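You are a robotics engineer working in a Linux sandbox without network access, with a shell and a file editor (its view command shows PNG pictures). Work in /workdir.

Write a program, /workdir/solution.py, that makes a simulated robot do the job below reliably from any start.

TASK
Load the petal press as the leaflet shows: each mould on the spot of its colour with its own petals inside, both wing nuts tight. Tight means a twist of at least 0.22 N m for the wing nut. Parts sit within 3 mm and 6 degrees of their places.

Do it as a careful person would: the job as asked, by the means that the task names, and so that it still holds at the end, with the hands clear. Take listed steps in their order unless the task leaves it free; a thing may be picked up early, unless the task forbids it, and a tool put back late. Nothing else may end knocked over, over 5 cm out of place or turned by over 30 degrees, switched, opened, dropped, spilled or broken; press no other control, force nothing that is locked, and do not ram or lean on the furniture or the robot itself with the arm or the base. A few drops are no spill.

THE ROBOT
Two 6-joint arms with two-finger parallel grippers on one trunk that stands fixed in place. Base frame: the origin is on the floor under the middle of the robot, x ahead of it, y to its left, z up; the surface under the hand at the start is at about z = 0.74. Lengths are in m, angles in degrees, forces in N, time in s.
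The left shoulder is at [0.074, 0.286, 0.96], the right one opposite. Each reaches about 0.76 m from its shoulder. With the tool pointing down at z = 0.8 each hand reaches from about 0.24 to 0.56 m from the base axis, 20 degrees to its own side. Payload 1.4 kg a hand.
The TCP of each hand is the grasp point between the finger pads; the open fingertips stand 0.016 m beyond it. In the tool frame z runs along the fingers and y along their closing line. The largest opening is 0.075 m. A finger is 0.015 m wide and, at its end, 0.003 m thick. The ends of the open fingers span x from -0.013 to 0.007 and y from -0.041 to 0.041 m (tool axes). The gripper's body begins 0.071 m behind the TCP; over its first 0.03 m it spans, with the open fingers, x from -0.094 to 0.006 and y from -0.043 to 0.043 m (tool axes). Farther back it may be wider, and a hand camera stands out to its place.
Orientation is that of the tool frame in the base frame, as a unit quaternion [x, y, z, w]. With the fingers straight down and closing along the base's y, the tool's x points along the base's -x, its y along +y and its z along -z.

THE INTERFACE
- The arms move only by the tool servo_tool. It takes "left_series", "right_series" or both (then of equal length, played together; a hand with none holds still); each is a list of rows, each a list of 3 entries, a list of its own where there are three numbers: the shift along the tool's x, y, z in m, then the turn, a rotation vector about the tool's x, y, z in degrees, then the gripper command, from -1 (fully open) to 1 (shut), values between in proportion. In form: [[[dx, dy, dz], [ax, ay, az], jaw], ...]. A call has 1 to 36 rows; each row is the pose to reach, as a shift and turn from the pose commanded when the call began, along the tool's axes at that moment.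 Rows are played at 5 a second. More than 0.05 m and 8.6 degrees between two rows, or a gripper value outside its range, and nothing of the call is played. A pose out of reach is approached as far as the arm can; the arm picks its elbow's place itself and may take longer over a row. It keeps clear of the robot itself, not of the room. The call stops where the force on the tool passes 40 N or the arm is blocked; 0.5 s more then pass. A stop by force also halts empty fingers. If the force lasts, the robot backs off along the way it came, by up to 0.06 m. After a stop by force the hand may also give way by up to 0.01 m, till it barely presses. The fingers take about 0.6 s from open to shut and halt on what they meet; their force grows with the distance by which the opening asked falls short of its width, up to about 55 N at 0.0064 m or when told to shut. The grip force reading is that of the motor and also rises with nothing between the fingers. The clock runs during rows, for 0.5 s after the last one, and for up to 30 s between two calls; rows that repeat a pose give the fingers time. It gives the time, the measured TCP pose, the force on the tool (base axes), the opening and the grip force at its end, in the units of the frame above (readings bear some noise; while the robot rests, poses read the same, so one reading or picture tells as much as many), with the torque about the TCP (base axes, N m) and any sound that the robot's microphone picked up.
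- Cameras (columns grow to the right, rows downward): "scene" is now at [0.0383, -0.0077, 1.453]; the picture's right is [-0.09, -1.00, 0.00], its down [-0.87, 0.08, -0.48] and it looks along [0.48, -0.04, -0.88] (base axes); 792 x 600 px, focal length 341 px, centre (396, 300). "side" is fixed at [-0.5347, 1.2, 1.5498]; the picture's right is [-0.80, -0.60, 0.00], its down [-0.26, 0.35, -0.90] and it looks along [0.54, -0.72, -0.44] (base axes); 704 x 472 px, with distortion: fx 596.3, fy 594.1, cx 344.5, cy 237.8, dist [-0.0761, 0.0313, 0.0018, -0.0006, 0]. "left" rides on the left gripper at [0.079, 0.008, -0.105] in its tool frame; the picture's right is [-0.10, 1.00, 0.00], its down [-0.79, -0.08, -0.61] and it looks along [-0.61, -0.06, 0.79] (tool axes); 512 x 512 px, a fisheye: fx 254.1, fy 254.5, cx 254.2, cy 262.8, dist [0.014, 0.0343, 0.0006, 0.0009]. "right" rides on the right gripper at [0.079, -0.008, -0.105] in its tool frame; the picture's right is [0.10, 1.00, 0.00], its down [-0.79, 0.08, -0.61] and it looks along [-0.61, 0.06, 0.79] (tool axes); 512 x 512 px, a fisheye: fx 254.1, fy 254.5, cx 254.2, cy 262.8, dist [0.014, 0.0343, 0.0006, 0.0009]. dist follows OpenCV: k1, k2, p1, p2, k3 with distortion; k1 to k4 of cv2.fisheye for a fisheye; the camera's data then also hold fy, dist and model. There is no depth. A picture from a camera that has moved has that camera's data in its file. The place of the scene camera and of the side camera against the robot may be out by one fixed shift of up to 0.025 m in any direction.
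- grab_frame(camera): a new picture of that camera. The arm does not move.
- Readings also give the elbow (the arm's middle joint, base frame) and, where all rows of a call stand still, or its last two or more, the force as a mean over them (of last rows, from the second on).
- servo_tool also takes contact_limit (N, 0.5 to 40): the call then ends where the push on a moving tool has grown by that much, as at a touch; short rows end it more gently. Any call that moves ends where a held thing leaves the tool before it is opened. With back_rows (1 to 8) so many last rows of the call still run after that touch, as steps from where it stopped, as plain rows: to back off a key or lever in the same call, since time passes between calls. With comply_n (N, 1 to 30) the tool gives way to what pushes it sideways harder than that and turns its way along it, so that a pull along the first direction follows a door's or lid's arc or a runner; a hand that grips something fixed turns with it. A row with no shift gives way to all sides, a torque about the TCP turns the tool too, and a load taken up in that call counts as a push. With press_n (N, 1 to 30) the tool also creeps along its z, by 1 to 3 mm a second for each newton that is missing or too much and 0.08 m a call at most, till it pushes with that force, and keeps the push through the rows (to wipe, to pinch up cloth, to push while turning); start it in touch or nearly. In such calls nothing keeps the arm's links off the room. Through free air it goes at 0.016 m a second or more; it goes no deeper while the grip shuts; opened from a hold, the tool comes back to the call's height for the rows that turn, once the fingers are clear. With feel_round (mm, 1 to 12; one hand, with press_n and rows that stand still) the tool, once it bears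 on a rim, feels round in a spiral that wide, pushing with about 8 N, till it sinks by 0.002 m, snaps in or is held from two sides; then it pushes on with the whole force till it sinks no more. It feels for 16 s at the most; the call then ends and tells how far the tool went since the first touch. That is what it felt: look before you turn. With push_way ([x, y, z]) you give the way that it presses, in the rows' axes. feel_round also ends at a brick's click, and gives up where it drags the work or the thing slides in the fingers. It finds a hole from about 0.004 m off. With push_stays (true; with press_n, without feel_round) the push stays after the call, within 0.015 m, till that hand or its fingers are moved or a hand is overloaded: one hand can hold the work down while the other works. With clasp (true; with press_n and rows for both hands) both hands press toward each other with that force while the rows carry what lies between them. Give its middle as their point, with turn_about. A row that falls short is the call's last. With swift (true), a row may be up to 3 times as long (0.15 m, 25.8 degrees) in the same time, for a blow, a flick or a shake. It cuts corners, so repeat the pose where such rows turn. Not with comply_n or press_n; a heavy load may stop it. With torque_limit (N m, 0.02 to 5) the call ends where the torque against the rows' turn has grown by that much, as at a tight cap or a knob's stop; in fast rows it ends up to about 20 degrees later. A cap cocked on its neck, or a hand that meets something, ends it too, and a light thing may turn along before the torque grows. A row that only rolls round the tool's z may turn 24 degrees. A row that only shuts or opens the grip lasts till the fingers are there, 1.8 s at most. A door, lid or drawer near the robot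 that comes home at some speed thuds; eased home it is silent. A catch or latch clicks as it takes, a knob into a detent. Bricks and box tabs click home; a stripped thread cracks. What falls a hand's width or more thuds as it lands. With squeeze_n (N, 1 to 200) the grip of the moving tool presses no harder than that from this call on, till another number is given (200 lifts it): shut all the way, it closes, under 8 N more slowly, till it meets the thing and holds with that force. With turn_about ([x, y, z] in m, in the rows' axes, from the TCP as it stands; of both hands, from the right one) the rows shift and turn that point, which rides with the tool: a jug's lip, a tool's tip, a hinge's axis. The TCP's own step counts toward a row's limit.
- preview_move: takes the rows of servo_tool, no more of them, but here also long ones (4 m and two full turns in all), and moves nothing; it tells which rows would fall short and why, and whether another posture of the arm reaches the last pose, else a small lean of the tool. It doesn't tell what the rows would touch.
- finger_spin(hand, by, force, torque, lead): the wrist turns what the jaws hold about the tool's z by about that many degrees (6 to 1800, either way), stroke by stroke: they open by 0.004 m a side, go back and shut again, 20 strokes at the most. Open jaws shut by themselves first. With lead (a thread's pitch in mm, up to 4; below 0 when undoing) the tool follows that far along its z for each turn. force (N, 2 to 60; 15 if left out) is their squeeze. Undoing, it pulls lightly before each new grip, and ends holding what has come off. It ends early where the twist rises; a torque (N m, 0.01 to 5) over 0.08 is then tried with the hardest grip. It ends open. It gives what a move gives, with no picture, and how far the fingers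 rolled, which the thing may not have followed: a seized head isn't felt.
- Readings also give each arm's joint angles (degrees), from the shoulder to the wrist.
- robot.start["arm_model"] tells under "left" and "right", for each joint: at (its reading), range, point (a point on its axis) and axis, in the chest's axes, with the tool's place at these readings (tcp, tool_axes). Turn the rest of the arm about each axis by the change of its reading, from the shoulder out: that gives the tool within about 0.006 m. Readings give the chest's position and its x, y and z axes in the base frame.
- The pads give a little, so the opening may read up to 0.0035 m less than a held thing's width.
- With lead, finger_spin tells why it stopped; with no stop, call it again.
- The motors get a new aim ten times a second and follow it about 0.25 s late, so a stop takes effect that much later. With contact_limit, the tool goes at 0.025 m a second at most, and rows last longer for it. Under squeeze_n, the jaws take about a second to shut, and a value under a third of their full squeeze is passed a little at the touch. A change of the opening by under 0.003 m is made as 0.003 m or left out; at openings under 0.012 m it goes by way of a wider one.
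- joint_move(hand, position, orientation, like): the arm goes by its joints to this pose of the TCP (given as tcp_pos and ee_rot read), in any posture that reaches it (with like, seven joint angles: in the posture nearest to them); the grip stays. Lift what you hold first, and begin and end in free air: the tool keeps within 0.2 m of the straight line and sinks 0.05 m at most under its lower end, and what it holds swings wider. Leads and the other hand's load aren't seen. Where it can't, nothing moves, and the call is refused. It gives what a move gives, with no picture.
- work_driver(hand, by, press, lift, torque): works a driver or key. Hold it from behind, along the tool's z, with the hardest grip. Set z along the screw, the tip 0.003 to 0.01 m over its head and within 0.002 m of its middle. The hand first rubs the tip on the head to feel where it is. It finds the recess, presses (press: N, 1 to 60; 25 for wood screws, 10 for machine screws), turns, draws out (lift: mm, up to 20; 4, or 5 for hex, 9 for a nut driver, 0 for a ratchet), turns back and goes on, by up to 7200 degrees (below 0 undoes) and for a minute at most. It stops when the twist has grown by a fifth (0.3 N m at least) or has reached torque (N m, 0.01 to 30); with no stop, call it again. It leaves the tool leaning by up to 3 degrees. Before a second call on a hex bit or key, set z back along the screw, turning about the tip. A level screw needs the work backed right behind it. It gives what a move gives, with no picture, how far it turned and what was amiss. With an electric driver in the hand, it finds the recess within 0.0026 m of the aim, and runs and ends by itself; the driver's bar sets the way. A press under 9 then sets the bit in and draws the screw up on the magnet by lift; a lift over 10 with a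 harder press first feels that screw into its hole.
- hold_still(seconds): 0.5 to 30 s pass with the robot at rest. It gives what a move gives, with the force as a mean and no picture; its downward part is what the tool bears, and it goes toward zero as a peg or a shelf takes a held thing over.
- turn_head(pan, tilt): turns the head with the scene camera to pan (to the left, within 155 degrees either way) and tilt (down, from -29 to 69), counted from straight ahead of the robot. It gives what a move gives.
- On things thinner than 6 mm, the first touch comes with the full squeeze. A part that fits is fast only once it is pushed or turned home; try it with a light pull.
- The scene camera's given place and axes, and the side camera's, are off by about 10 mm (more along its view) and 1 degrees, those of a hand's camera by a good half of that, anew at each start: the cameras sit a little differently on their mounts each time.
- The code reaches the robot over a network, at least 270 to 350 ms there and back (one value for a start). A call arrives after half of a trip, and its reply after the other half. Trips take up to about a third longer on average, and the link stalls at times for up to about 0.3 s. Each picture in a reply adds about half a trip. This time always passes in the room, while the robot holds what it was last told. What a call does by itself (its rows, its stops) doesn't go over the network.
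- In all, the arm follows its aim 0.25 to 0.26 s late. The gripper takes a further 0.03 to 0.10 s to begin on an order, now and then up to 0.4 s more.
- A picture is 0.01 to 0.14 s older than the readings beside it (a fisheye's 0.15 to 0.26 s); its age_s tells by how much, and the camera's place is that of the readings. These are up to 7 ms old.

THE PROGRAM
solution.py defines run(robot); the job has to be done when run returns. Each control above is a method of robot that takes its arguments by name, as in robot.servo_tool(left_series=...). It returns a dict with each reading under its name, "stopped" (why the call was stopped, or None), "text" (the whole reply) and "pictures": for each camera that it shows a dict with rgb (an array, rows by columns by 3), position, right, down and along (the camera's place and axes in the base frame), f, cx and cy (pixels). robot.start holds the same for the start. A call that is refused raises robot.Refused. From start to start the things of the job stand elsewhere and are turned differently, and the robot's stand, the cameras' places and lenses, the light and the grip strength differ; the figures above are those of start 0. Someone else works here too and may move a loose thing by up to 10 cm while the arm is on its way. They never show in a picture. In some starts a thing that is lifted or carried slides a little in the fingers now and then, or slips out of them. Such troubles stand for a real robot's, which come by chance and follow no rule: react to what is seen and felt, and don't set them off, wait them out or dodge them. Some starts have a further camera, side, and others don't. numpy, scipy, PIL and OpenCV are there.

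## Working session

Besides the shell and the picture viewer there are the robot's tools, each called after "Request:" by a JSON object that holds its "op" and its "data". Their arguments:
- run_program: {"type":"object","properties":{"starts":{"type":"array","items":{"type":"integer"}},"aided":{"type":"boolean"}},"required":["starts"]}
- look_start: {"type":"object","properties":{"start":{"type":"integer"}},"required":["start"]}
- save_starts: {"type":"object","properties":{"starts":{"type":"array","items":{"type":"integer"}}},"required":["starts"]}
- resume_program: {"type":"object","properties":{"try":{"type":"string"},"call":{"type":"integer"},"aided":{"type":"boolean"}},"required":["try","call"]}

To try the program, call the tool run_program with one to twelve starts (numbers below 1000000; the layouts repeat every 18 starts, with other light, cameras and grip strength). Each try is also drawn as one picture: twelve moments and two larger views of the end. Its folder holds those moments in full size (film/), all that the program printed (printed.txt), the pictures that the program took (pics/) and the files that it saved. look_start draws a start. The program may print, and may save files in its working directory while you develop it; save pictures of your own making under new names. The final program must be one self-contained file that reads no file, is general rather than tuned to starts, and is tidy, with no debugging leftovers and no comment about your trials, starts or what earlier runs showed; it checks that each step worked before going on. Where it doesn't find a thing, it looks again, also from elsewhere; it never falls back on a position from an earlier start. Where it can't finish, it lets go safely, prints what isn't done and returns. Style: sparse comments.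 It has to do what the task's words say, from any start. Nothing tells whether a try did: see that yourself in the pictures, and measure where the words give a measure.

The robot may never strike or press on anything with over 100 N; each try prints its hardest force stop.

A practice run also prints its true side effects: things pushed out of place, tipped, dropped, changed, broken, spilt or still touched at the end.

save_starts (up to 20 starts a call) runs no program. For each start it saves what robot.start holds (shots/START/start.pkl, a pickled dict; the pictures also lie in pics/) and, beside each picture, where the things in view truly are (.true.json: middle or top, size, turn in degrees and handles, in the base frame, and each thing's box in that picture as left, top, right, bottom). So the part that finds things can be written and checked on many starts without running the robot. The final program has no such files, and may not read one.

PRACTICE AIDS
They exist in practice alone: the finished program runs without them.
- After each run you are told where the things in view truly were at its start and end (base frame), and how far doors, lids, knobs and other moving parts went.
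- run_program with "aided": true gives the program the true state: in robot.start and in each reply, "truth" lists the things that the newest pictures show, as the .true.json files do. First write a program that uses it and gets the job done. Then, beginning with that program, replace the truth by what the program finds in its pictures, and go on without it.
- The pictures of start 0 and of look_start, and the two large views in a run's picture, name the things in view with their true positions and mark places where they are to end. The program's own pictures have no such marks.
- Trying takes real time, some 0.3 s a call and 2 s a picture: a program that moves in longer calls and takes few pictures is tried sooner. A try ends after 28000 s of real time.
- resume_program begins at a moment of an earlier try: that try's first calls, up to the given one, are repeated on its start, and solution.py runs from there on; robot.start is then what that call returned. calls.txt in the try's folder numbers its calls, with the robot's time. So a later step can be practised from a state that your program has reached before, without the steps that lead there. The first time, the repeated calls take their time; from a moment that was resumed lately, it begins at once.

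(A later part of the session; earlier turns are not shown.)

View /workdir/m1.png

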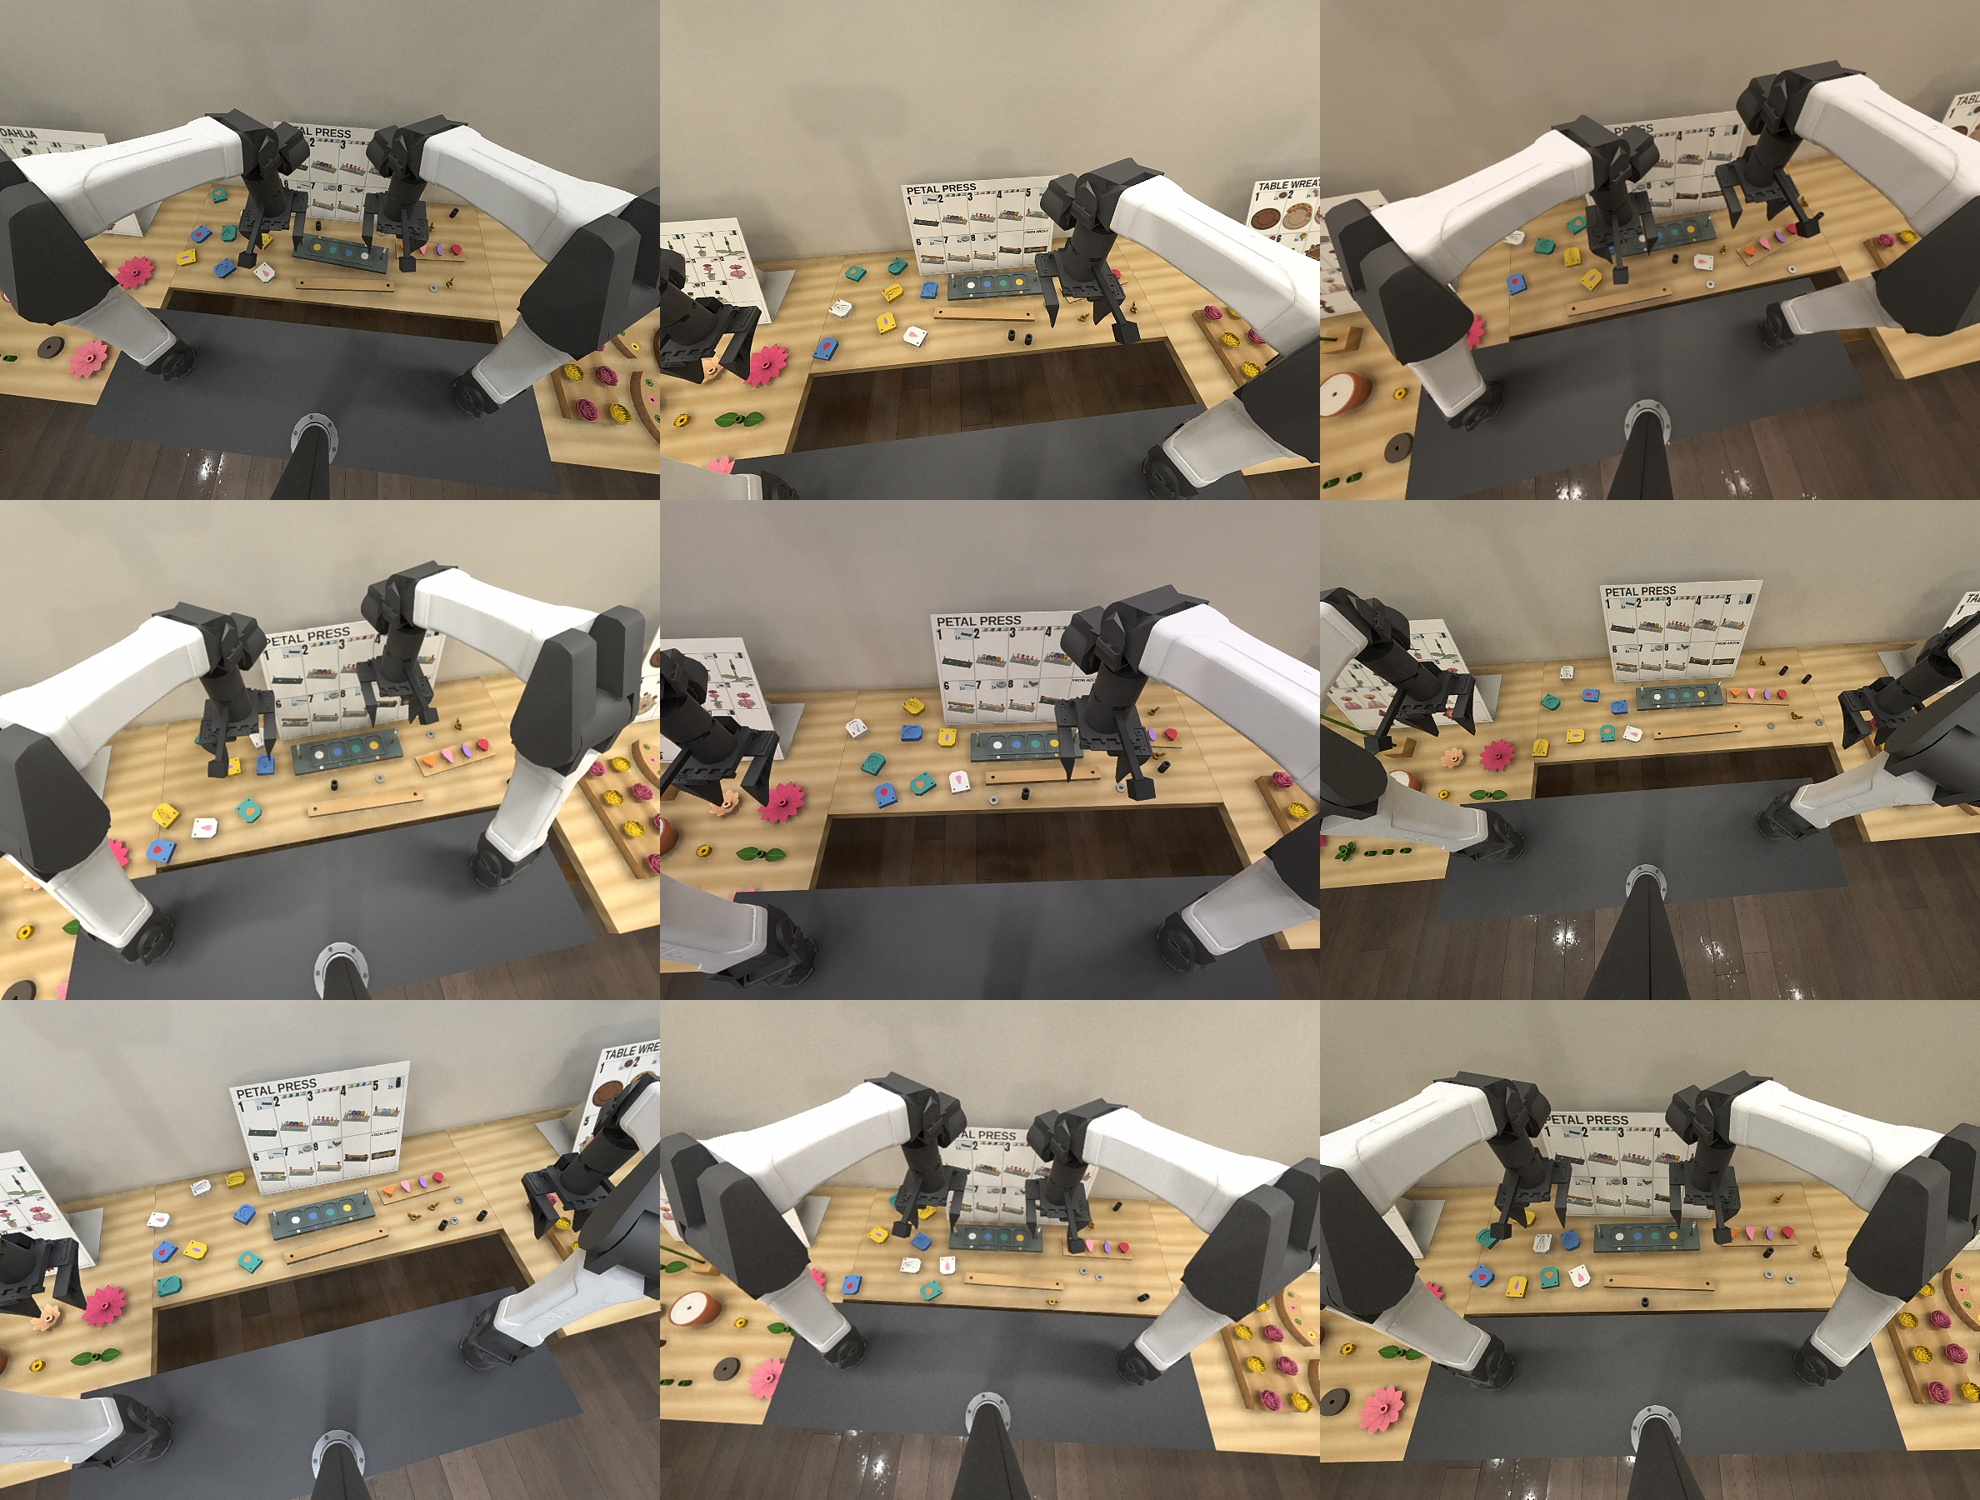

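Request:
{"op": "look_start", "data": {"start": 7}}

```text
t: 0.0
left_tcp_pos: [0.2913, 0.4178, 0.959]
left_ee_rot: [-0.003, 1.0, 0.007, -0.003]
left_wrist_force: [0.4, 0.3, -0.2]
left_moment: [0.07, 0.0, 0.03]
left_width: 0.0752
left_grip_force: 0.1
left_joint angles: [-22.7, 6.2, 0.0, 102.9, 71.0, 90.9, -22.4]
left_elbow: [0.1051, 0.319, 1.222]
right_tcp_pos: [0.2243, -0.5064, 0.9593]
right_ee_rot: [0.002, 1.0, -0.007, -0.007]
right_wrist_force: [0.1, 0.1, -0.2]
right_moment: [-0.02, 0.04, 0.0]
right_width: 0.0752
right_grip_force: 0.0
right_joint angles: [-44.2, 4.9, 0.0, 104.4, 70.7, 91.1, -43.9]
right_elbow: [0.0901, -0.33, 1.223]
chest position: [-0.0001, 0.0001, 0.9601]
chest axes: [[1.0, 0.0, 0.0], [0.0, 1.0, 0.0], [0.0, 0.0, 1.0]]
head pan, tilt: [-13.2, 61.8]
pictures: runs/002_start7/pics/000_scene.png, runs/002_start7/pics/000_right.png, runs/002_start7/pics/000_left.png, runs/002_start7/pics/000_side.png
```

```bash
cd /workdir; python -c "
from PIL import Image
a=Image.open('runs/002_start7/pics/000_scene.png').convert('RGB').crop((0,50,792,400)).resize((1980,875),Image.LANCZOS);a.save('a.png')
a=Image.open('shots/7/pics/000_scene.png').convert('RGB').crop((260,60,620,340)).resize((1800,1400),Image.LANCZOS);a.save('b.png')
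"
```

```text
(no output)
```

View /workdir/a.png

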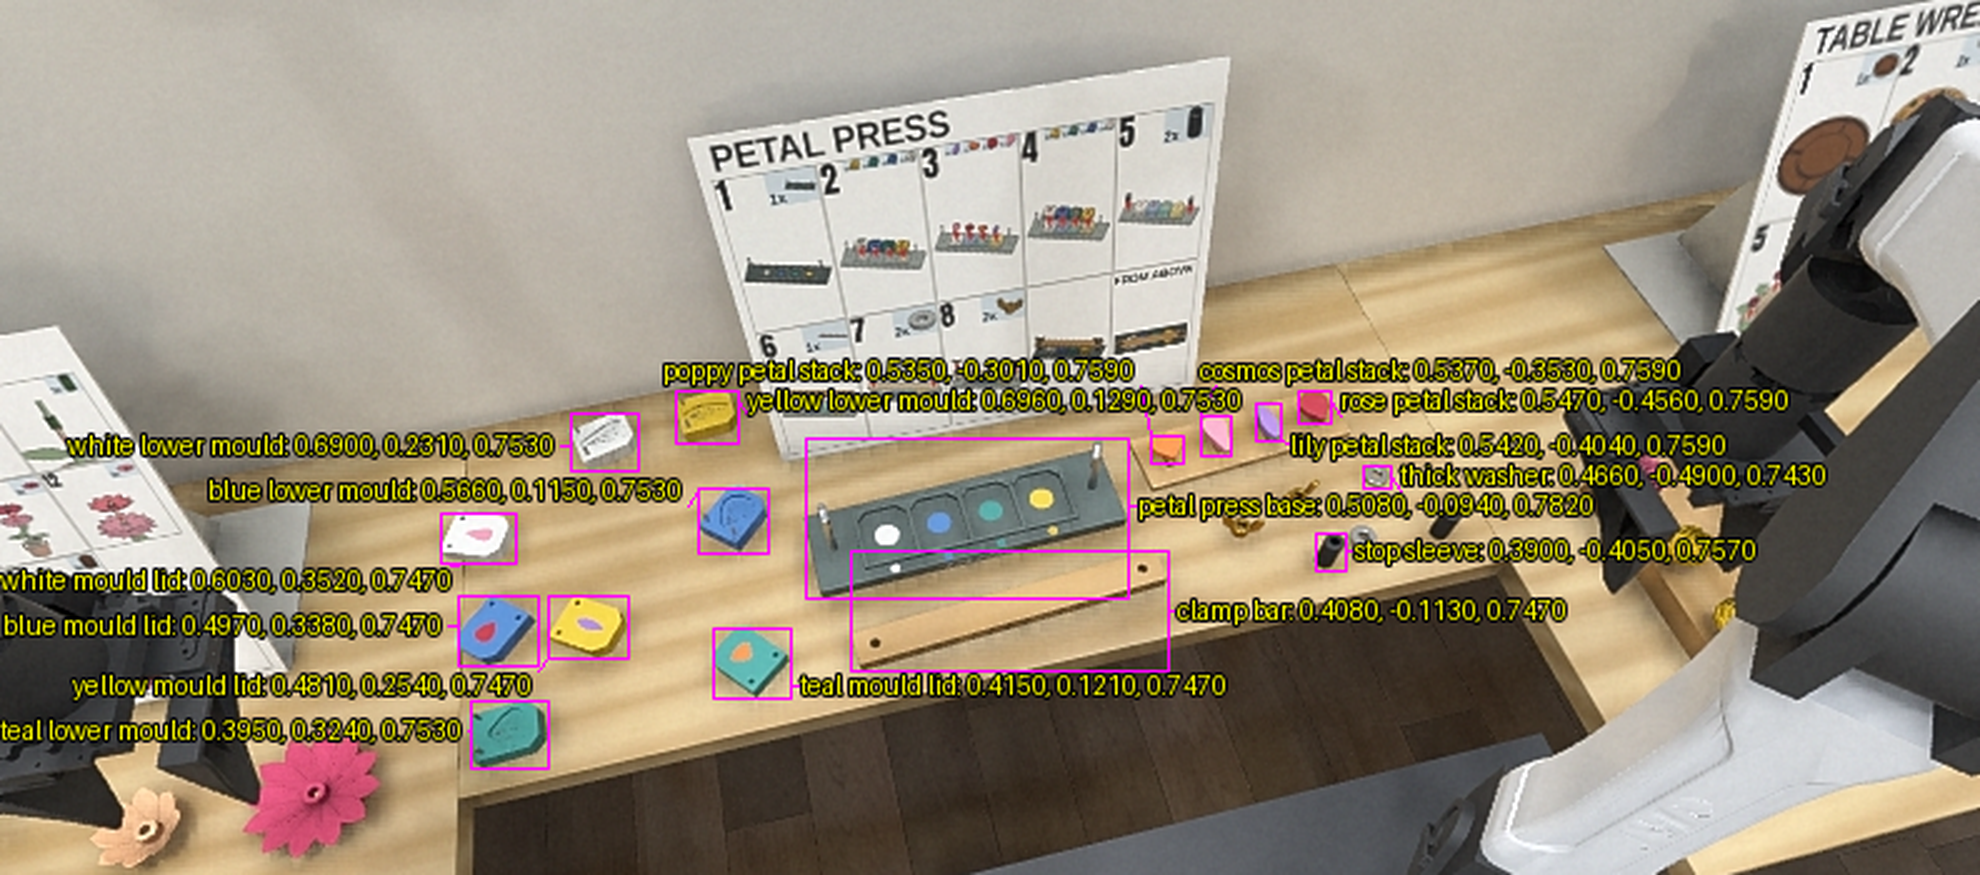

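View /workdir/b.png

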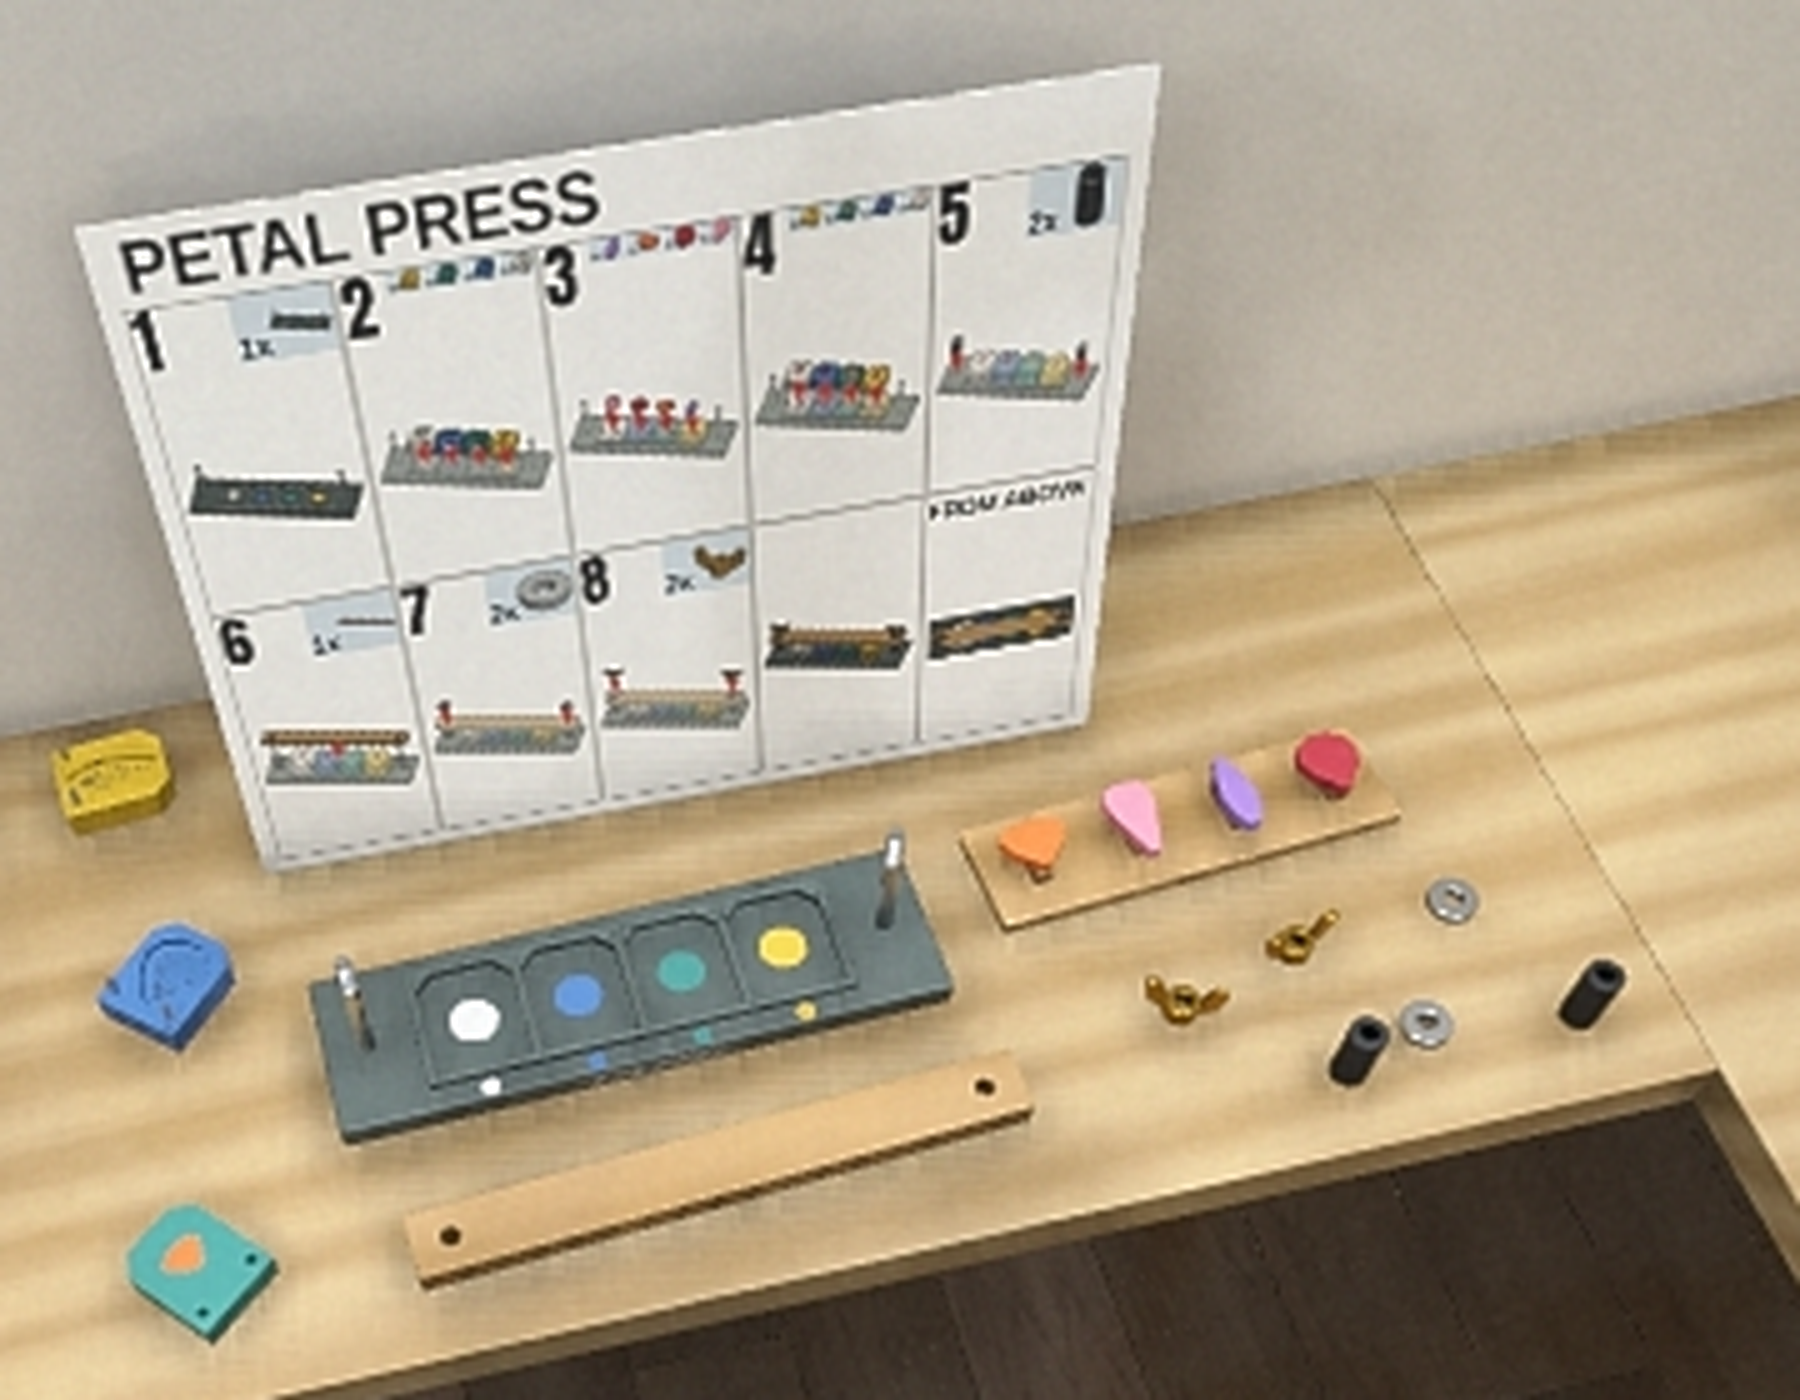

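```bash
mkdir -p /workdir/src; cd /workdir; cat > src/kin.py <<'E'
import math
import numpy as np
import cv2
from scipy.spatial.transform import Rotation


def rot(v):
    return cv2.Rodrigues(np.asarray(v, float).reshape(3))[0]


def rotvec(R):
    return Rotation.from_matrix(R).as_rotvec()


def rot_z(a):
    c, s = math.cos(a), math.sin(a)
    return np.array([[c, -s, 0], [s, c, 0], [0, 0, 1.0]])


def pose(R=None, p=(0, 0, 0)):
    T = np.eye(4)
    if R is not None:
        T[:3, :3] = R
    T[:3, 3] = p
    return T


def inv(T):
    return pose(T[:3, :3].T, -T[:3, :3].T @ T[:3, 3])


def apply(T, P):
    return np.asarray(P, float) @ T[:3, :3].T + T[:3, 3]


DOWN = np.diag([-1.0, 1.0, -1.0])


class Chain:
    def __init__(self, model, chest):
        keep = [i for i, a in enumerate(model["axis"]) if np.linalg.norm(a) > 0.5]
        self.keep = keep
        self.q0 = np.radians(model["at"])[keep]
        self.lo, self.hi = np.radians(model["range"])[keep].T
        self.points = np.array(model["point"])[keep] + chest
        axes = np.array(model["axis"])[keep]
        self.axes = axes / np.linalg.norm(axes, axis=1)[:, None]
        u, _, vt = np.linalg.svd(np.array(model["tool_axes"]).T)
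        self.tool = pose(u @ vt, np.array(model["tcp"]) + chest)

    def fk(self, q):
        R, t = np.eye(3), np.zeros(3)
        pts, axes = [], []
        for p, a, d in zip(self.points, self.axes, q - self.q0):
            w = R @ p + t
            pts.append(w)
            axes.append(R @ a)
            R = R @ rot(a * d)
            t = w - R @ p
        return pose(R, t) @ self.tool, np.array(pts), np.array(axes)

    def ik(self, T, q):
        q = q.copy()
        for _ in range(60):
            F, pts, axes = self.fk(q)
            e = np.r_[T[:3, 3] - F[:3, 3], 0.2 * rotvec(T[:3, :3] @ F[:3, :3].T)]
            if np.linalg.norm(e) < 1e-4:
                return q
            J = np.c_[np.cross(axes, F[:3, 3] - pts), 0.2 * axes].T
            d = J.T @ np.linalg.solve(J @ J.T + 1e-4 * np.eye(6), e)
            q = np.clip(q + d * min(1, 0.5 / np.abs(d).max()), self.lo, self.hi)
        return None
E
python - <<'E'
import sys; sys.path.insert(0,'src')
from kin import *
import pickle
np.set_printoptions(precision=4,suppress=True)
for s in (0,7,3):
  d=pickle.load(open(f'shots/{s}/start.pkl','rb'))
  for h in ('left','right'):
    c=Chain(d['arm_model'][h],np.array(d['chest position']))
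    print(h, np.degrees(rotvec(c.tool[:3,:3].T@Rotation.from_quat(d[h+'_ee_rot']).as_matrix())))
    F,p,a=c.fk(np.radians([0,0,90,0,90,0]));print(F);print(np.c_[p,a])
E
```

```text
left [ 0.0457 -0.0536  0.0892]
[[-0.0001 -0.0001  1.      0.5654]
 [ 0.      1.      0.0001  0.3001]
 [-1.      0.     -0.0001  1.2399]
 [ 0.      0.      0.      1.    ]]
[[ 0.06    0.3001  0.9191  0.      0.     -1.    ]
 [ 0.08    0.3001  0.96   -0.      1.      0.    ]
 [ 0.08    0.3001  1.224  -0.      1.     -0.    ]
 [ 0.3251  0.3001  1.2839 -0.      1.      0.    ]
 [ 0.399   0.3001  1.3234  0.0002 -0.0001  1.    ]
 [ 0.4344  0.3     1.2839 -1.     -0.0001  0.0002]]
right [ 0.0171  0.0689 -0.014 ]
[[-0.0001  0.0001  1.      0.5652]
 [ 0.      1.     -0.0001 -0.2999]
 [-1.      0.     -0.0001  1.24  ]
 [ 0.      0.      0.      1.    ]]
[[ 0.06   -0.2999  0.9191  0.      0.      1.    ]
 [ 0.08   -0.2999  0.96    0.      1.      0.    ]
 [ 0.08   -0.2999  1.224   0.      1.     -0.    ]
 [ 0.325  -0.2999  1.284   0.      1.     -0.    ]
 [ 0.3989 -0.2999  1.3235 -0.      0.     -1.    ]
 [ 0.4342 -0.3     1.284   1.     -0.0001 -0.0001]]
left [ 0.0061 -0.0713 -0.0492]
[[ 0.0001  0.      1.      0.5652]
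 [-0.      1.     -0.      0.3001]
 [-1.     -0.      0.0001  1.2401]
 [ 0.      0.      0.      1.    ]]
[[ 0.0599  0.3001  0.9192  0.      0.     -1.    ]
 [ 0.0799  0.3001  0.9601 -0.0001  1.      0.    ]
 [ 0.0799  0.3001  1.2241 -0.0001  1.      0.    ]
 [ 0.3249  0.3001  1.2841 -0.0001  1.      0.    ]
 [ 0.3989  0.3001  1.3235 -0.0001 -0.      1.    ]
 [ 0.4342  0.3002  1.2841 -1.      0.     -0.0001]]
right [-0.0168  0.0397 -0.052 ]
[[ 0.      0.      1.      0.5652]
 [-0.      1.     -0.     -0.2999]
 [-1.     -0.      0.      1.2401]
 [ 0.      0.      0.      1.    ]]
[[ 0.0599 -0.2999  0.9192  0.      0.      1.    ]
 [ 0.0799 -0.2998  0.9601  0.0001  1.      0.    ]
 [ 0.0799 -0.2999  1.224   0.0001  1.     -0.    ]
 [ 0.3249 -0.2999  1.2841  0.0001  1.     -0.    ]
 [ 0.3989 -0.3     1.3236  0.0001 -0.     -1.    ]
 [ 0.4342 -0.2999  1.2841  1.     -0.      0.0001]]
left [-0.0232 -0.0051  0.0945]
[[ 0.0001 -0.0001  1.      0.5654]
 [-0.      1.      0.0001  0.2998]
 [-1.     -0.      0.0001  1.24  ]
 [ 0.      0.      0.      1.    ]]
[[ 0.0601  0.2998  0.9191  0.      0.     -1.    ]
 [ 0.0801  0.2998  0.96   -0.      1.      0.    ]
 [ 0.0801  0.2998  1.2239 -0.      1.      0.    ]
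 [ 0.3251  0.2998  1.284  -0.      1.     -0.    ]
 [ 0.3991  0.2998  1.3235 -0.0001 -0.0001  1.    ]
 [ 0.4344  0.2998  1.284  -1.     -0.0001 -0.0001]]
right [-0.0342  0.0341  0.0433]
[[ 0.0001 -0.0001  1.      0.5654]
 [ 0.      1.      0.0001 -0.3002]
 [-1.      0.      0.0001  1.24  ]
 [ 0.      0.      0.      1.    ]]
[[ 0.0601 -0.3002  0.9191  0.      0.      1.    ]
 [ 0.0801 -0.3002  0.96   -0.      1.      0.    ]
 [ 0.0801 -0.3001  1.224  -0.      1.      0.    ]
 [ 0.3251 -0.3002  1.2841 -0.      1.      0.    ]
 [ 0.3992 -0.3002  1.3236  0.      0.     -1.    ]
 [ 0.4344 -0.3001  1.2841  1.      0.0001  0.0001]]
```

```bash
cd /workdir; cat > src/probe1.py <<'E'
import time, pickle, os
LOG=[]
def T_of(r,h):
    return pose(Rotation.from_quat(r[h+'_ee_rot']).as_matrix(), r[h+'_tcp_pos'])
def run(robot):
    np.set_printoptions(precision=4,suppress=True)
    print(os.getcwd())
    print([a for a in dir(robot) if not a.startswith('_')])
    r=robot.start
    print(r.get('truth'))
    cmd={h:T_of(r,h) for h in ('left','right')}
    def go(h,T,jaw=-1):
        D=inv(cmd[h])@T
        rv=np.degrees(rotvec(D[:3,:3]))
        n=int(max(np.linalg.norm(D[:3,3])/0.03,np.linalg.norm(rv)/7))+1
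        rows=[[list(map(float,D[:3,3]*k/n)),list(map(float,rv*k/n)),jaw] for k in range(1,n+1)]
        t=time.time()
        r=robot.servo_tool(**{h+'_series':rows})
        cmd[h]=T
        M=T_of(r,h)
        print('go',h,T[:3,3],'err',M[:3,3]-T[:3,3],np.degrees(rotvec(M[:3,:3]@T[:3,:3].T)),'real',time.time()-t,type(r['pictures']),list(r['pictures']))
        return r
    def grab(c):
        t=time.time()
        r=robot.grab_frame(camera=c)
        print('grab',c,time.time()-t,list(r.keys()))
        LOG.append({k:(v if k!='pictures' else {a:dict(b) for a,b in v.items()}) for k,v in r.items()})
        return r
    r=go('left',pose(DOWN,(0.45,0.30,0.86)));print(r['text']);print({k:v for k,v in r.items() if k not in('pictures','text')})
    r=grab('left');print(r['text'])
    go('left',pose(DOWN,(0.41,0.324,0.80)));grab('left')
    go('left',pose(DOWN,(0.49,0.254,0.80)));grab('left')
    go('left',pose(DOWN,(0.49,0.254,0.80)),1);grab('left')
    go('left',pose(DOWN,(0.35,0.35,0.90)))
    go('right',pose(DOWN,(0.46,-0.42,0.87)));grab('right')
    go('right',pose(DOWN,(0.46,-0.35,0.80)));grab('right')
    go('right',pose(DOWN,(0.53,-0.35,0.81)));grab('right')
    go('right',pose(DOWN,(0.48,-0.35,0.87)))
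    go('right',pose(DOWN,(0.48,-0.15,0.87)));grab('right')
    go('right',pose(DOWN,(0.51,-0.15,0.80)));grab('right')
    go('right',pose(DOWN,(0.48,-0.15,0.87)))
    go('right',pose(rot((0,-0.7,0))@DOWN,(0.53,-0.13,0.90)));grab('right')
    go('right',pose(rot((0,-0.7,0))@DOWN,(0.55,-0.13,0.98)));grab('right')
    grab('scene')
    pickle.dump(LOG,open('log.pkl','wb'))
E
cat src/kin.py src/probe1.py > solution.py
```

```text
(no output)
```

Request:
{"op": "run_program", "data": {"starts": [7], "aided": true}}

```text
start 7: the program ran to its end; ended at 31 s after 26 calls; force stops 0; side effects: none; picture: runs/003_start7/film.png
truly, at the start (base frame, m): petal press base middle [0.508, -0.094, 0.782], turned -88.0 degrees; white lower mould middle [0.69, 0.231, 0.753], turned -164.0 degrees; cosmos petal stack middle [0.537, -0.353, 0.759], turned -86.0 degrees; white mould lid middle [0.603, 0.352, 0.747], turned 159.0 degrees; blue lower mould middle [0.566, 0.115, 0.753], turned -132.0 degrees; rose petal stack middle [0.547, -0.456, 0.759], turned -86.0 degrees; blue mould lid middle [0.497, 0.338, 0.747], turned 49.0 degrees; teal lower mould middle [0.395, 0.324, 0.753], turned -176.0 degrees; poppy petal stack middle [0.535, -0.301, 0.759], turned -86.0 degrees; teal mould lid middle [0.415, 0.121, 0.747], turned -49.0 degrees; yellow lower mould middle [0.696, 0.129, 0.753], turned -174.0 degrees; lily petal stack middle [0.542, -0.404, 0.759], turned -86.0 degrees; yellow mould lid middle [0.481, 0.254, 0.747], turned 147.0 degrees; clamp bar middle [0.408, -0.113, 0.747], turned 94.0 degrees; stop sleeve middle [0.39, -0.405, 0.757], turned 0.0 degrees; thick washer middle [0.466, -0.49, 0.743], turned -72.0 degrees
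truly, at the end (base frame, m): petal press base middle [0.508, -0.094, 0.782], turned -88.0 degrees; white lower mould middle [0.69, 0.231, 0.753], turned -164.0 degrees; cosmos petal stack middle [0.537, -0.353, 0.759], turned -86.0 degrees; white mould lid middle [0.603, 0.352, 0.747], turned 159.0 degrees; blue lower mould middle [0.566, 0.115, 0.753], turned -132.0 degrees; rose petal stack middle [0.547, -0.456, 0.759], turned -86.0 degrees; blue mould lid middle [0.497, 0.338, 0.747], turned 49.0 degrees; teal lower mould middle [0.395, 0.324, 0.753], turned -176.0 degrees; poppy petal stack middle [0.535, -0.301, 0.759], turned -86.0 degrees; teal mould lid middle [0.415, 0.121, 0.747], turned -49.0 degrees; yellow lower mould middle [0.696, 0.129, 0.753], turned -174.0 degrees; lily petal stack middle [0.542, -0.404, 0.759], turned -86.0 degrees; yellow mould lid middle [0.481, 0.254, 0.747], turned 147.0 degrees; clamp bar middle [0.408, -0.113, 0.747], turned 94.0 degrees; stop sleeve middle [0.39, -0.405, 0.757], turned 0.0 degrees; thick washer middle [0.466, -0.49, 0.743], turned -72.0 degrees
0.41  0.324 0.8  ] err [-0.0023 -0.0014 -0.0052] [0.1146 1.0313 0.2292] real 1.0241363048553467 <class 'dict'> []
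grab left 1.9752695560455322 ['stopped', 'text', 'taken', 'truth', 'pictures']
go left [0.49  0.254 0.8  ] err [0.0006 0.0034 0.0035] [ 0.     -0.6875 -0.1146] real 1.257166862487793 <class 'dict'> []
grab left 2.404179334640503 ['stopped', 'text', 'taken', 'truth', 'pictures']
go left [0.49  0.254 0.8  ] err [0.0009 0.0018 0.0028] [ 0.     -0.6875 -0.2292] real 1.2505886554718018 <class 'dict'> []
grab left 2.0104501247406006 ['stopped', 'text', 'taken', 'truth', 'pictures']
go left [0.35 0.35 0.9 ] err [ 0.0063 -0.001  -0.0035] [ 0.3438 -0.2292  0.    ] real 1.9076974391937256 <class 'dict'> []
go right [ 0.46 -0.42  0.87] err [ 0.     -0.0038  0.0034] [-0.5729 -0.8021  0.    ] real 2.3115928173065186 <class 'dict'> []
grab right 3.5835626125335693 ['stopped', 'text', 'taken', 'truth', 'pictures']
go right [ 0.46 -0.35  0.8 ] err [ 0.0012 -0.0033  0.0082] [-0.4584 -0.6875  0.    ] real 1.8669359683990479 <class 'dict'> []
grab right 2.2428195476531982 ['stopped', 'text', 'taken', 'truth', 'pictures']
go right [ 0.53 -0.35  0.81] err [ 0.0005 -0.0045  0.0047] [-0.5729 -0.9167  0.    ] real 1.0358860492706299 <class 'dict'> []
grab right 2.148797035217285 ['stopped', 'text', 'taken', 'truth', 'pictures']
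go right [ 0.48 -0.35  0.87] err [ 0.0004 -0.0008 -0.0038] [-0.3438  0.6875 -0.1146] real 1.3694310188293457 <class 'dict'> []
go right [ 0.48 -0.15  0.87] err [ 0.0018 -0.0027  0.0021] [ 0.1146 -0.9167  0.2292] real 2.6362600326538086 <class 'dict'> []
grab right 2.1207122802734375 ['stopped', 'text', 'taken', 'truth', 'pictures']
go right [ 0.51 -0.15  0.8 ] err [-0.0038  0.0008  0.0046] [-0.3438  0.3438 -0.2292] real 1.5152878761291504 <class 'dict'> []
grab right 1.8492484092712402 ['stopped', 'text', 'taken', 'truth', 'pictures']
go right [ 0.48 -0.15  0.87] err [ 0.0053 -0.0021 -0.0064] [-0.1146 -0.2292  0.    ] real 1.2494556903839111 <class 'dict'> []
go right [ 0.53 -0.13  0.9 ] err [-0.0003 -0.0009 -0.007 ] [ 0.4407  1.4621 -0.205 ] real 2.3765676021575928 <class 'dict'> []
grab right 1.8611798286437988 ['stopped', 'text', 'taken', 'truth', 'pictures']
go right [ 0.55 -0.13  0.98] err [-0.0017  0.0034  0.0001] [ 0.7637 -0.1333 -0.0872] real 1.3476426601409912 <class 'dict'> []
grab right 1.7168288230895996 ['stopped', 'text', 'taken', 'truth', 'pictures']
grab scene 1.6959137916564941 ['stopped', 'text', 'taken', 'truth', 'pictures']
```

```bash
cd /workdir; ls -R runs/003_start7; cut -c1-1500 runs/003_start7/printed.txt | head -60; cat runs/003_start7/calls.txt | cut -c1-300
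```

```text
runs/003_start7:
calls.txt
film
film.png
log.pkl
pics
printed.txt
solution.py

runs/003_start7/film:
00_0s.png
01_6s.png
02_6s.png
03_14s.png
04_14s.png
05_19s.png
06_19s.png
07_26s.png
08_26s.png
09_30s.png
10_30s.png
11_31s.png

runs/003_start7/pics:
000_left.json
000_left.png
000_right.json
000_right.png
000_scene.json
000_scene.png
000_side.json
000_side.png
002_left.json
002_left.png
004_left.json
004_left.png
007_left.json
007_left.png
009_left.json
009_left.png
013_right.json
013_right.png
015_right.json
015_right.png
017_right.json
017_right.png
021_right.json
021_right.png
023_right.json
023_right.png
027_right.json
027_right.png
029_right.json
029_right.png
030_scene.json
030_scene.png
/workdir/runs/003_start7
['Refused', 'start']
[{'name': 'petal press base', 'centre': [0.508, -0.094, 0.782], 'size': [0.29, 0.085, 0.084], 'yaw': -88.0, 'tilt': 0, 'foot_top_z': [0.74, 0.824]}, {'name': 'white lower mould', 'centre': [0.69, 0.231, 0.753], 'size': [0.044, 0.054, 0.027], 'yaw': -164.0, 'tilt': 0, 'foot_top_z': [0.74, 0.767]}, {'name': 'cosmos petal stack', 'centre': [0.537, -0.353, 0.759], 'size': [0.024, 0.042, 0.007], 'yaw': -86.0, 'tilt': 0, 'foot_top_z': [0.756, 0.763]}, {'name': 'white mould lid', 'centre': [0.603, 0.352, 0.747], 'size': [0.044, 0.054, 0.014], 'yaw': 159.0, 'tilt': 0, 'foot_top_z': [0.74, 0.754]}, {'name': 'blue lower mould', 'centre': [0.566, 0.115, 0.753], 'size': [0.044, 0.054, 0.027], 'yaw': -132.0, 'tilt': 0, 'foot_top_z': [0.74, 0.767]}, {'name': 'rose petal stack', 'centre': [0.547, -0.456, 0.759], 'size': [0.031, 0.035, 0.007], 'yaw': -86.0, 'tilt': 0, 'foot_top_z': [0.756, 0.763]}, {'name': 'blue mould lid', 'centre': [0.497, 0.338, 0.747], 'size': [0.044, 0.054, 0.014], 'yaw': 49.0, 'tilt': 0, 'foot_top_z': [0.74, 0.754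]}, {'name': 'teal lower mould', 'centre': [0.395, 0.324, 0.753], 'size': [0.044, 0.054, 0.027], 'yaw': -176.0, 'tilt': 0, 'foot_top_z': [0.74, 0.767]}, {'name': 'poppy petal stack', 'centre': [0.535, -0.301, 0.759], 'size': [0.034, 0.027, 0.007], 'yaw': -86.0, 'tilt': 0, 'foot_top_z': [0.756, 0.763]}, {'name': 'teal mould lid', 'centre': [0.415, 0.121, 0.747], 'size': [0.044, 0.054, 0.014], 'yaw': -49.0, 'tilt': 0, 'foot_top_z': [0.74, 0.754]}, {'name': 'yel
go left [0.45 0.3  0.86] err [-0.0025  0.0043  0.0031] [0.2292 0.3438 0.1146] real 2.073193073272705 <class 'dict'> []
t: 2.3
left_tcp_pos: [0.4475, 0.3043, 0.8631]
left_ee_rot: [-0.001, 1.0, 0.002, -0.003]
left_wrist_force: [-7.6, -0.8, -0.6]
left_moment: [0.13, 0.1, 0.04]
left_width: 0.0752
left_grip_force: 0.0
left_joint angles: [-0.5, 39.5, 0.0, 78.2, 62.6, 90.2, -0.4]
left_elbow: [0.2479, 0.3018, 1.1639]
right_tcp_pos: [0.2241, -0.5066, 0.9593]
right_ee_rot: [0.002, 1.0, -0.007, -0.007]
right_wrist_force: [-0.5, 0.8, -0.2]
right_moment: [0.02, 0.01, 0.0]
right_width: 0.0752
right_grip_force: 0.0
right_joint angles: [-44.2, 4.9, 0.0, 104.4, 70.7, 91.1, -43.9]
right_elbow: [0.0901, -0.33, 1.223]
left joints allow a turn about the tool's z of: [120.0, -120.0]
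chest position: [-0.0001, 0.0001, 0.9601]
chest axes: [[1.0, 0.0, 0.0], [0.0, 1.0, 0.0], [0.0, 0.0, 1.0]]
head pan, tilt: [-13.2, 61.8]
{'stopped': None, 't': 2.3, 'left_tcp_pos': [0.4475, 0.3043, 0.8631], 'left_ee_rot': [-0.001, 1.0, 0.002, -0.003], 'left_wrist_force': [-7.6, -0.8, -0.6], 'left_moment': [0.13, 0.1, 0.04], 'left_width': 0.0752, 'left_grip_force': 0.0, 'left_joint angles': [-0.5, 39.5, 0.0, 78.2, 62.6, 90.2, -0.4], 'left_elbow': [0.2479, 0.3018, 1.1639], 'right_tcp_pos': [0.2241, -0.5066, 0.9593], 'right_ee_rot': [0.002, 1.0, -0.007, -0.007], 'right_wrist_force': [-0.5, 0.8, -0.2], 'right_moment': [0.02, 0.01, 0.0], 'right_width': 0.0752, 'right_grip_force': 0.0, 'right_joint angles': [-44.2, 4.9, 0.0, 104.4, 70.7, 91.1, -43.9], 'right_elbow': [0.0901, -0.33, 1.223], "left joints allow a turn about the tool's z of": [120.0, -120.0], 'chest position': [-0.0001, 0.0001, 0.9601], 'chest axes': [[1.0, 0.0, 0.0], [0.0, 1.0, 0.0], [0.0, 0.0, 1.0]], 'head pan, tilt': [-13.2, 61.8], 'truth': [{'name': 'petal press base', 'centre': [0.508, -0.094, 0.782], 'size': [0.29, 0.085, 0.084], 'yaw': -88.0, 'tilt': 0, 'foot_top_z': [0.74, 0.824]}, {'name': 'white lower mould', 'centre': [0.69, 0.231, 0.753], 'size': [0.044, 0.054, 0.027], 'yaw': -164.0, 'tilt': 0, 'foot_top_z': [0.74, 0.767]}, {'name': 'cosmos petal stack', 'centre': [0.537, -0.353, 0.759], 'size': [0.024, 0.042, 0.007], 'yaw': -86.0, 'tilt': 0, 'foot_top_z': [0.756, 0.763]}, {'name': 'white mould lid', 'centre': [0.603, 0.352, 0.747], 'size': [0.044, 0.054, 0.014], 'yaw': 159.0, 'tilt': 0, 'foot_top_z': [0.74, 0.754]}, {'name': 'blue lower mou
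grab left 2.0901708602905273 ['stopped', 'text', 'taken', 'truth', 'pictures']
taken
go left [0.41  0.324 0.8  ] err [-0.0023 -0.0014 -0.0052] [0.1146 1.0313 0.2292] real 1.0241363048553467 <class 'dict'> []
grab left 1.9752695560455322 ['stopped', 'text', 'taken', 'truth', 'pictures']
go left [0.49  0.254 0.8  ] err [0.0006 0.0034 0.0035] [ 0.     -0.6875 -0.1146] real 1.257166862487793 <class 'dict'> []
grab left 2.404179334640503 ['stopped', 'text', 'taken', 'truth', 'pictures']
go left [0.49  0.254 0.8  ] err [0.0009 0.0018 0.0028] [ 0.     -0.6875 -0.2292] real 1.2505886554718018 <class 'dict'> []
grab left 2.0104501247406006 ['stopped', 'text', 'taken', 'truth', 'pictures']
go left [0.35 0.35 0.9 ] err [ 0.0063 -0.001  -0.0035] [ 0.3438 -0.2292  0.    ] real 1.9076974391937256 <class 'dict'> []
go right [ 0.46 -0.42  0.87] err [ 0.     -0.0038  0.0034] [-0.5729 -0.8021  0.    ] real 2.3115928173065186 <class 'dict'> []
grab right 3.5835626125335693 ['stopped', 'text', 'taken', 'truth', 'pictures']
go right [ 0.46 -0.35  0.8 ] err [ 0.0012 -0.0033  0.0082] [-0.4584 -0.6875  0.    ] real 1.8669359683990479 <class 'dict'> []
grab right 2.2428195476531982 ['stopped', 'text', 'taken', 'truth', 'pictures']
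go right [ 0.53 -0.35  0.81] err [ 0.0005 -0.0045  0.0047] [-0.5729 -0.9167  0.    ] real 1.0358860492706299 <class 'dict'> []
grab right 2.148797035217285 ['stopped', 'text', 'taken', 'truth', 'pictures']
go right [ 0.48 -0.35  0.87] err [ 0.0004 -0.0008 -0.0038] [-0.3438  0.6875 -0.1146] real 1.3694310188293457 <class 'dict'> []
go right [ 0.48 -0.15  0.87] err [ 0.0018 -0.0027  0.0021] [ 0.1146 -0.9167  0.2292] real 2.6362600326538086 <class 'dict'> []
grab right 2.1207122802734375 ['stopped', 'text', 'taken', 'truth', 'pictures']
go right [ 0.51 -0.15  0.8 ] err [-0.0038  0.0008  0.0046] [-0.3438  0.3438 -0.2292] real 1.5152878761291504 <class 'dict'> []
grab right 1.8492484092712402 ['stopped', 'text', 'taken', 'truth', 'pictures']
go right [ 0.48 -0.15  0.87] err [ 0.0053 -0.0021 -0.0064] [-0.1146 -0.2292  0.    ] real 1.2494556903839111 <class 'dict'> []
go right [ 0.53 -0.13  0.9 ] err [-0.0003 -0.0009 -0.007 ] [ 0.4407  1.4621 -0.205 ] real 2.3765676021575928 <class 'dict'> []
grab right 1.8611798286437988 ['stopped', 'text', 'taken', 'truth', 'pictures']
go right [ 0.55 -0.13  0.98] err [-0.0017  0.0034  0.0001] [ 0.7637 -0.1333 -0.0872] real 1.3476426601409912 <class 'dict'> []
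grab right 1.7168288230895996 ['stopped', 'text', 'taken', 'truth', 'pictures']
grab scene 1.6959137916564941 ['stopped', 'text', 'taken', 'truth', 'pictures']
1 2.3 s servo_tool
2 2.6 s grab_frame
3 4.2 s servo_tool
4 4.5 s grab_frame
5 6.2 s servo_tool
6 6.5 s grab_frame
7 8.1 s servo_tool
8 8.4 s grab_frame
9 10.8 s servo_tool
10 13.6 s servo_tool
11 13.9 s grab_frame
12 15.7 s servo_tool
13 16.0 s grab_frame
14 17.6 s servo_tool
15 17.9 s grab_frame
16 19.5 s servo_tool
17 21.7 s servo_tool
18 22.0 s grab_frame
19 23.6 s servo_tool
20 24.0 s grab_frame
21 25.5 s servo_tool
22 27.5 s servo_tool
23 27.9 s grab_frame
24 29.4 s servo_tool
25 29.8 s grab_frame
26 30.2 s grab_frame
```

View /workdir/runs/003_start7/film.png

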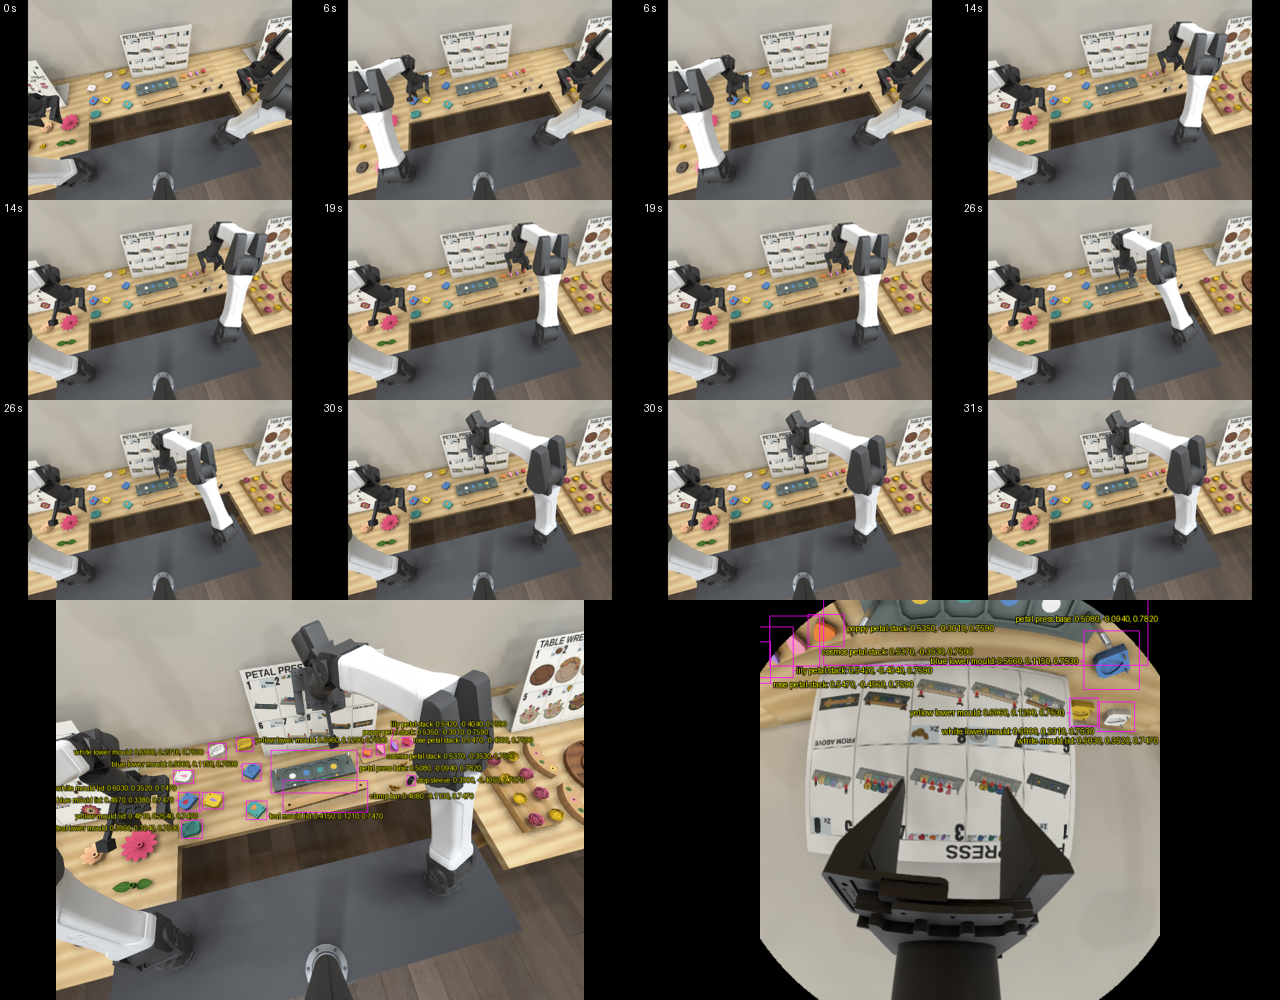

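```bash
cd /workdir; cat > mont.py <<'E'
import sys,cv2,numpy as np
def mont(files,out,cols=2,scale=1.9,crop=None,flip=True):
    ims=[]
    for f in files:
        m=cv2.imread(f) if isinstance(f,str) else f
        if crop: m=m[crop[1]:crop[3],crop[0]:crop[2]]
        m=cv2.resize(m,None,fx=scale,fy=scale,interpolation=cv2.INTER_CUBIC)
        if flip: m=m[::-1,::-1].copy()
        if isinstance(f,str): cv2.putText(m,f.split('/')[-1],(5,18),0,0.6,(0,255,255),2)
        ims.append(m)
    h=max(m.shape[0] for m in ims);w=max(m.shape[1] for m in ims)
    M=np.zeros((h*((len(ims)+cols-1)//cols),w*cols,3),np.uint8)
    for i,m in enumerate(ims): M[i//cols*h:i//cols*h+m.shape[0],i%cols*w:i%cols*w+m.shape[1]]=m
    cv2.imwrite(out,M)
E
python -c "
from mont import *
p='runs/003_start7/pics/'
mont([p+x+'.png' for x in ['002_left','004_left','007_left','009_left']],'a.png')
mont([p+x+'.png' for x in ['015_right','017_right','021_right','023_right']],'b.png')
mont([p+x+'.png' for x in ['027_right','029_right']],'c.png')
"
```

```text
(no output)
```

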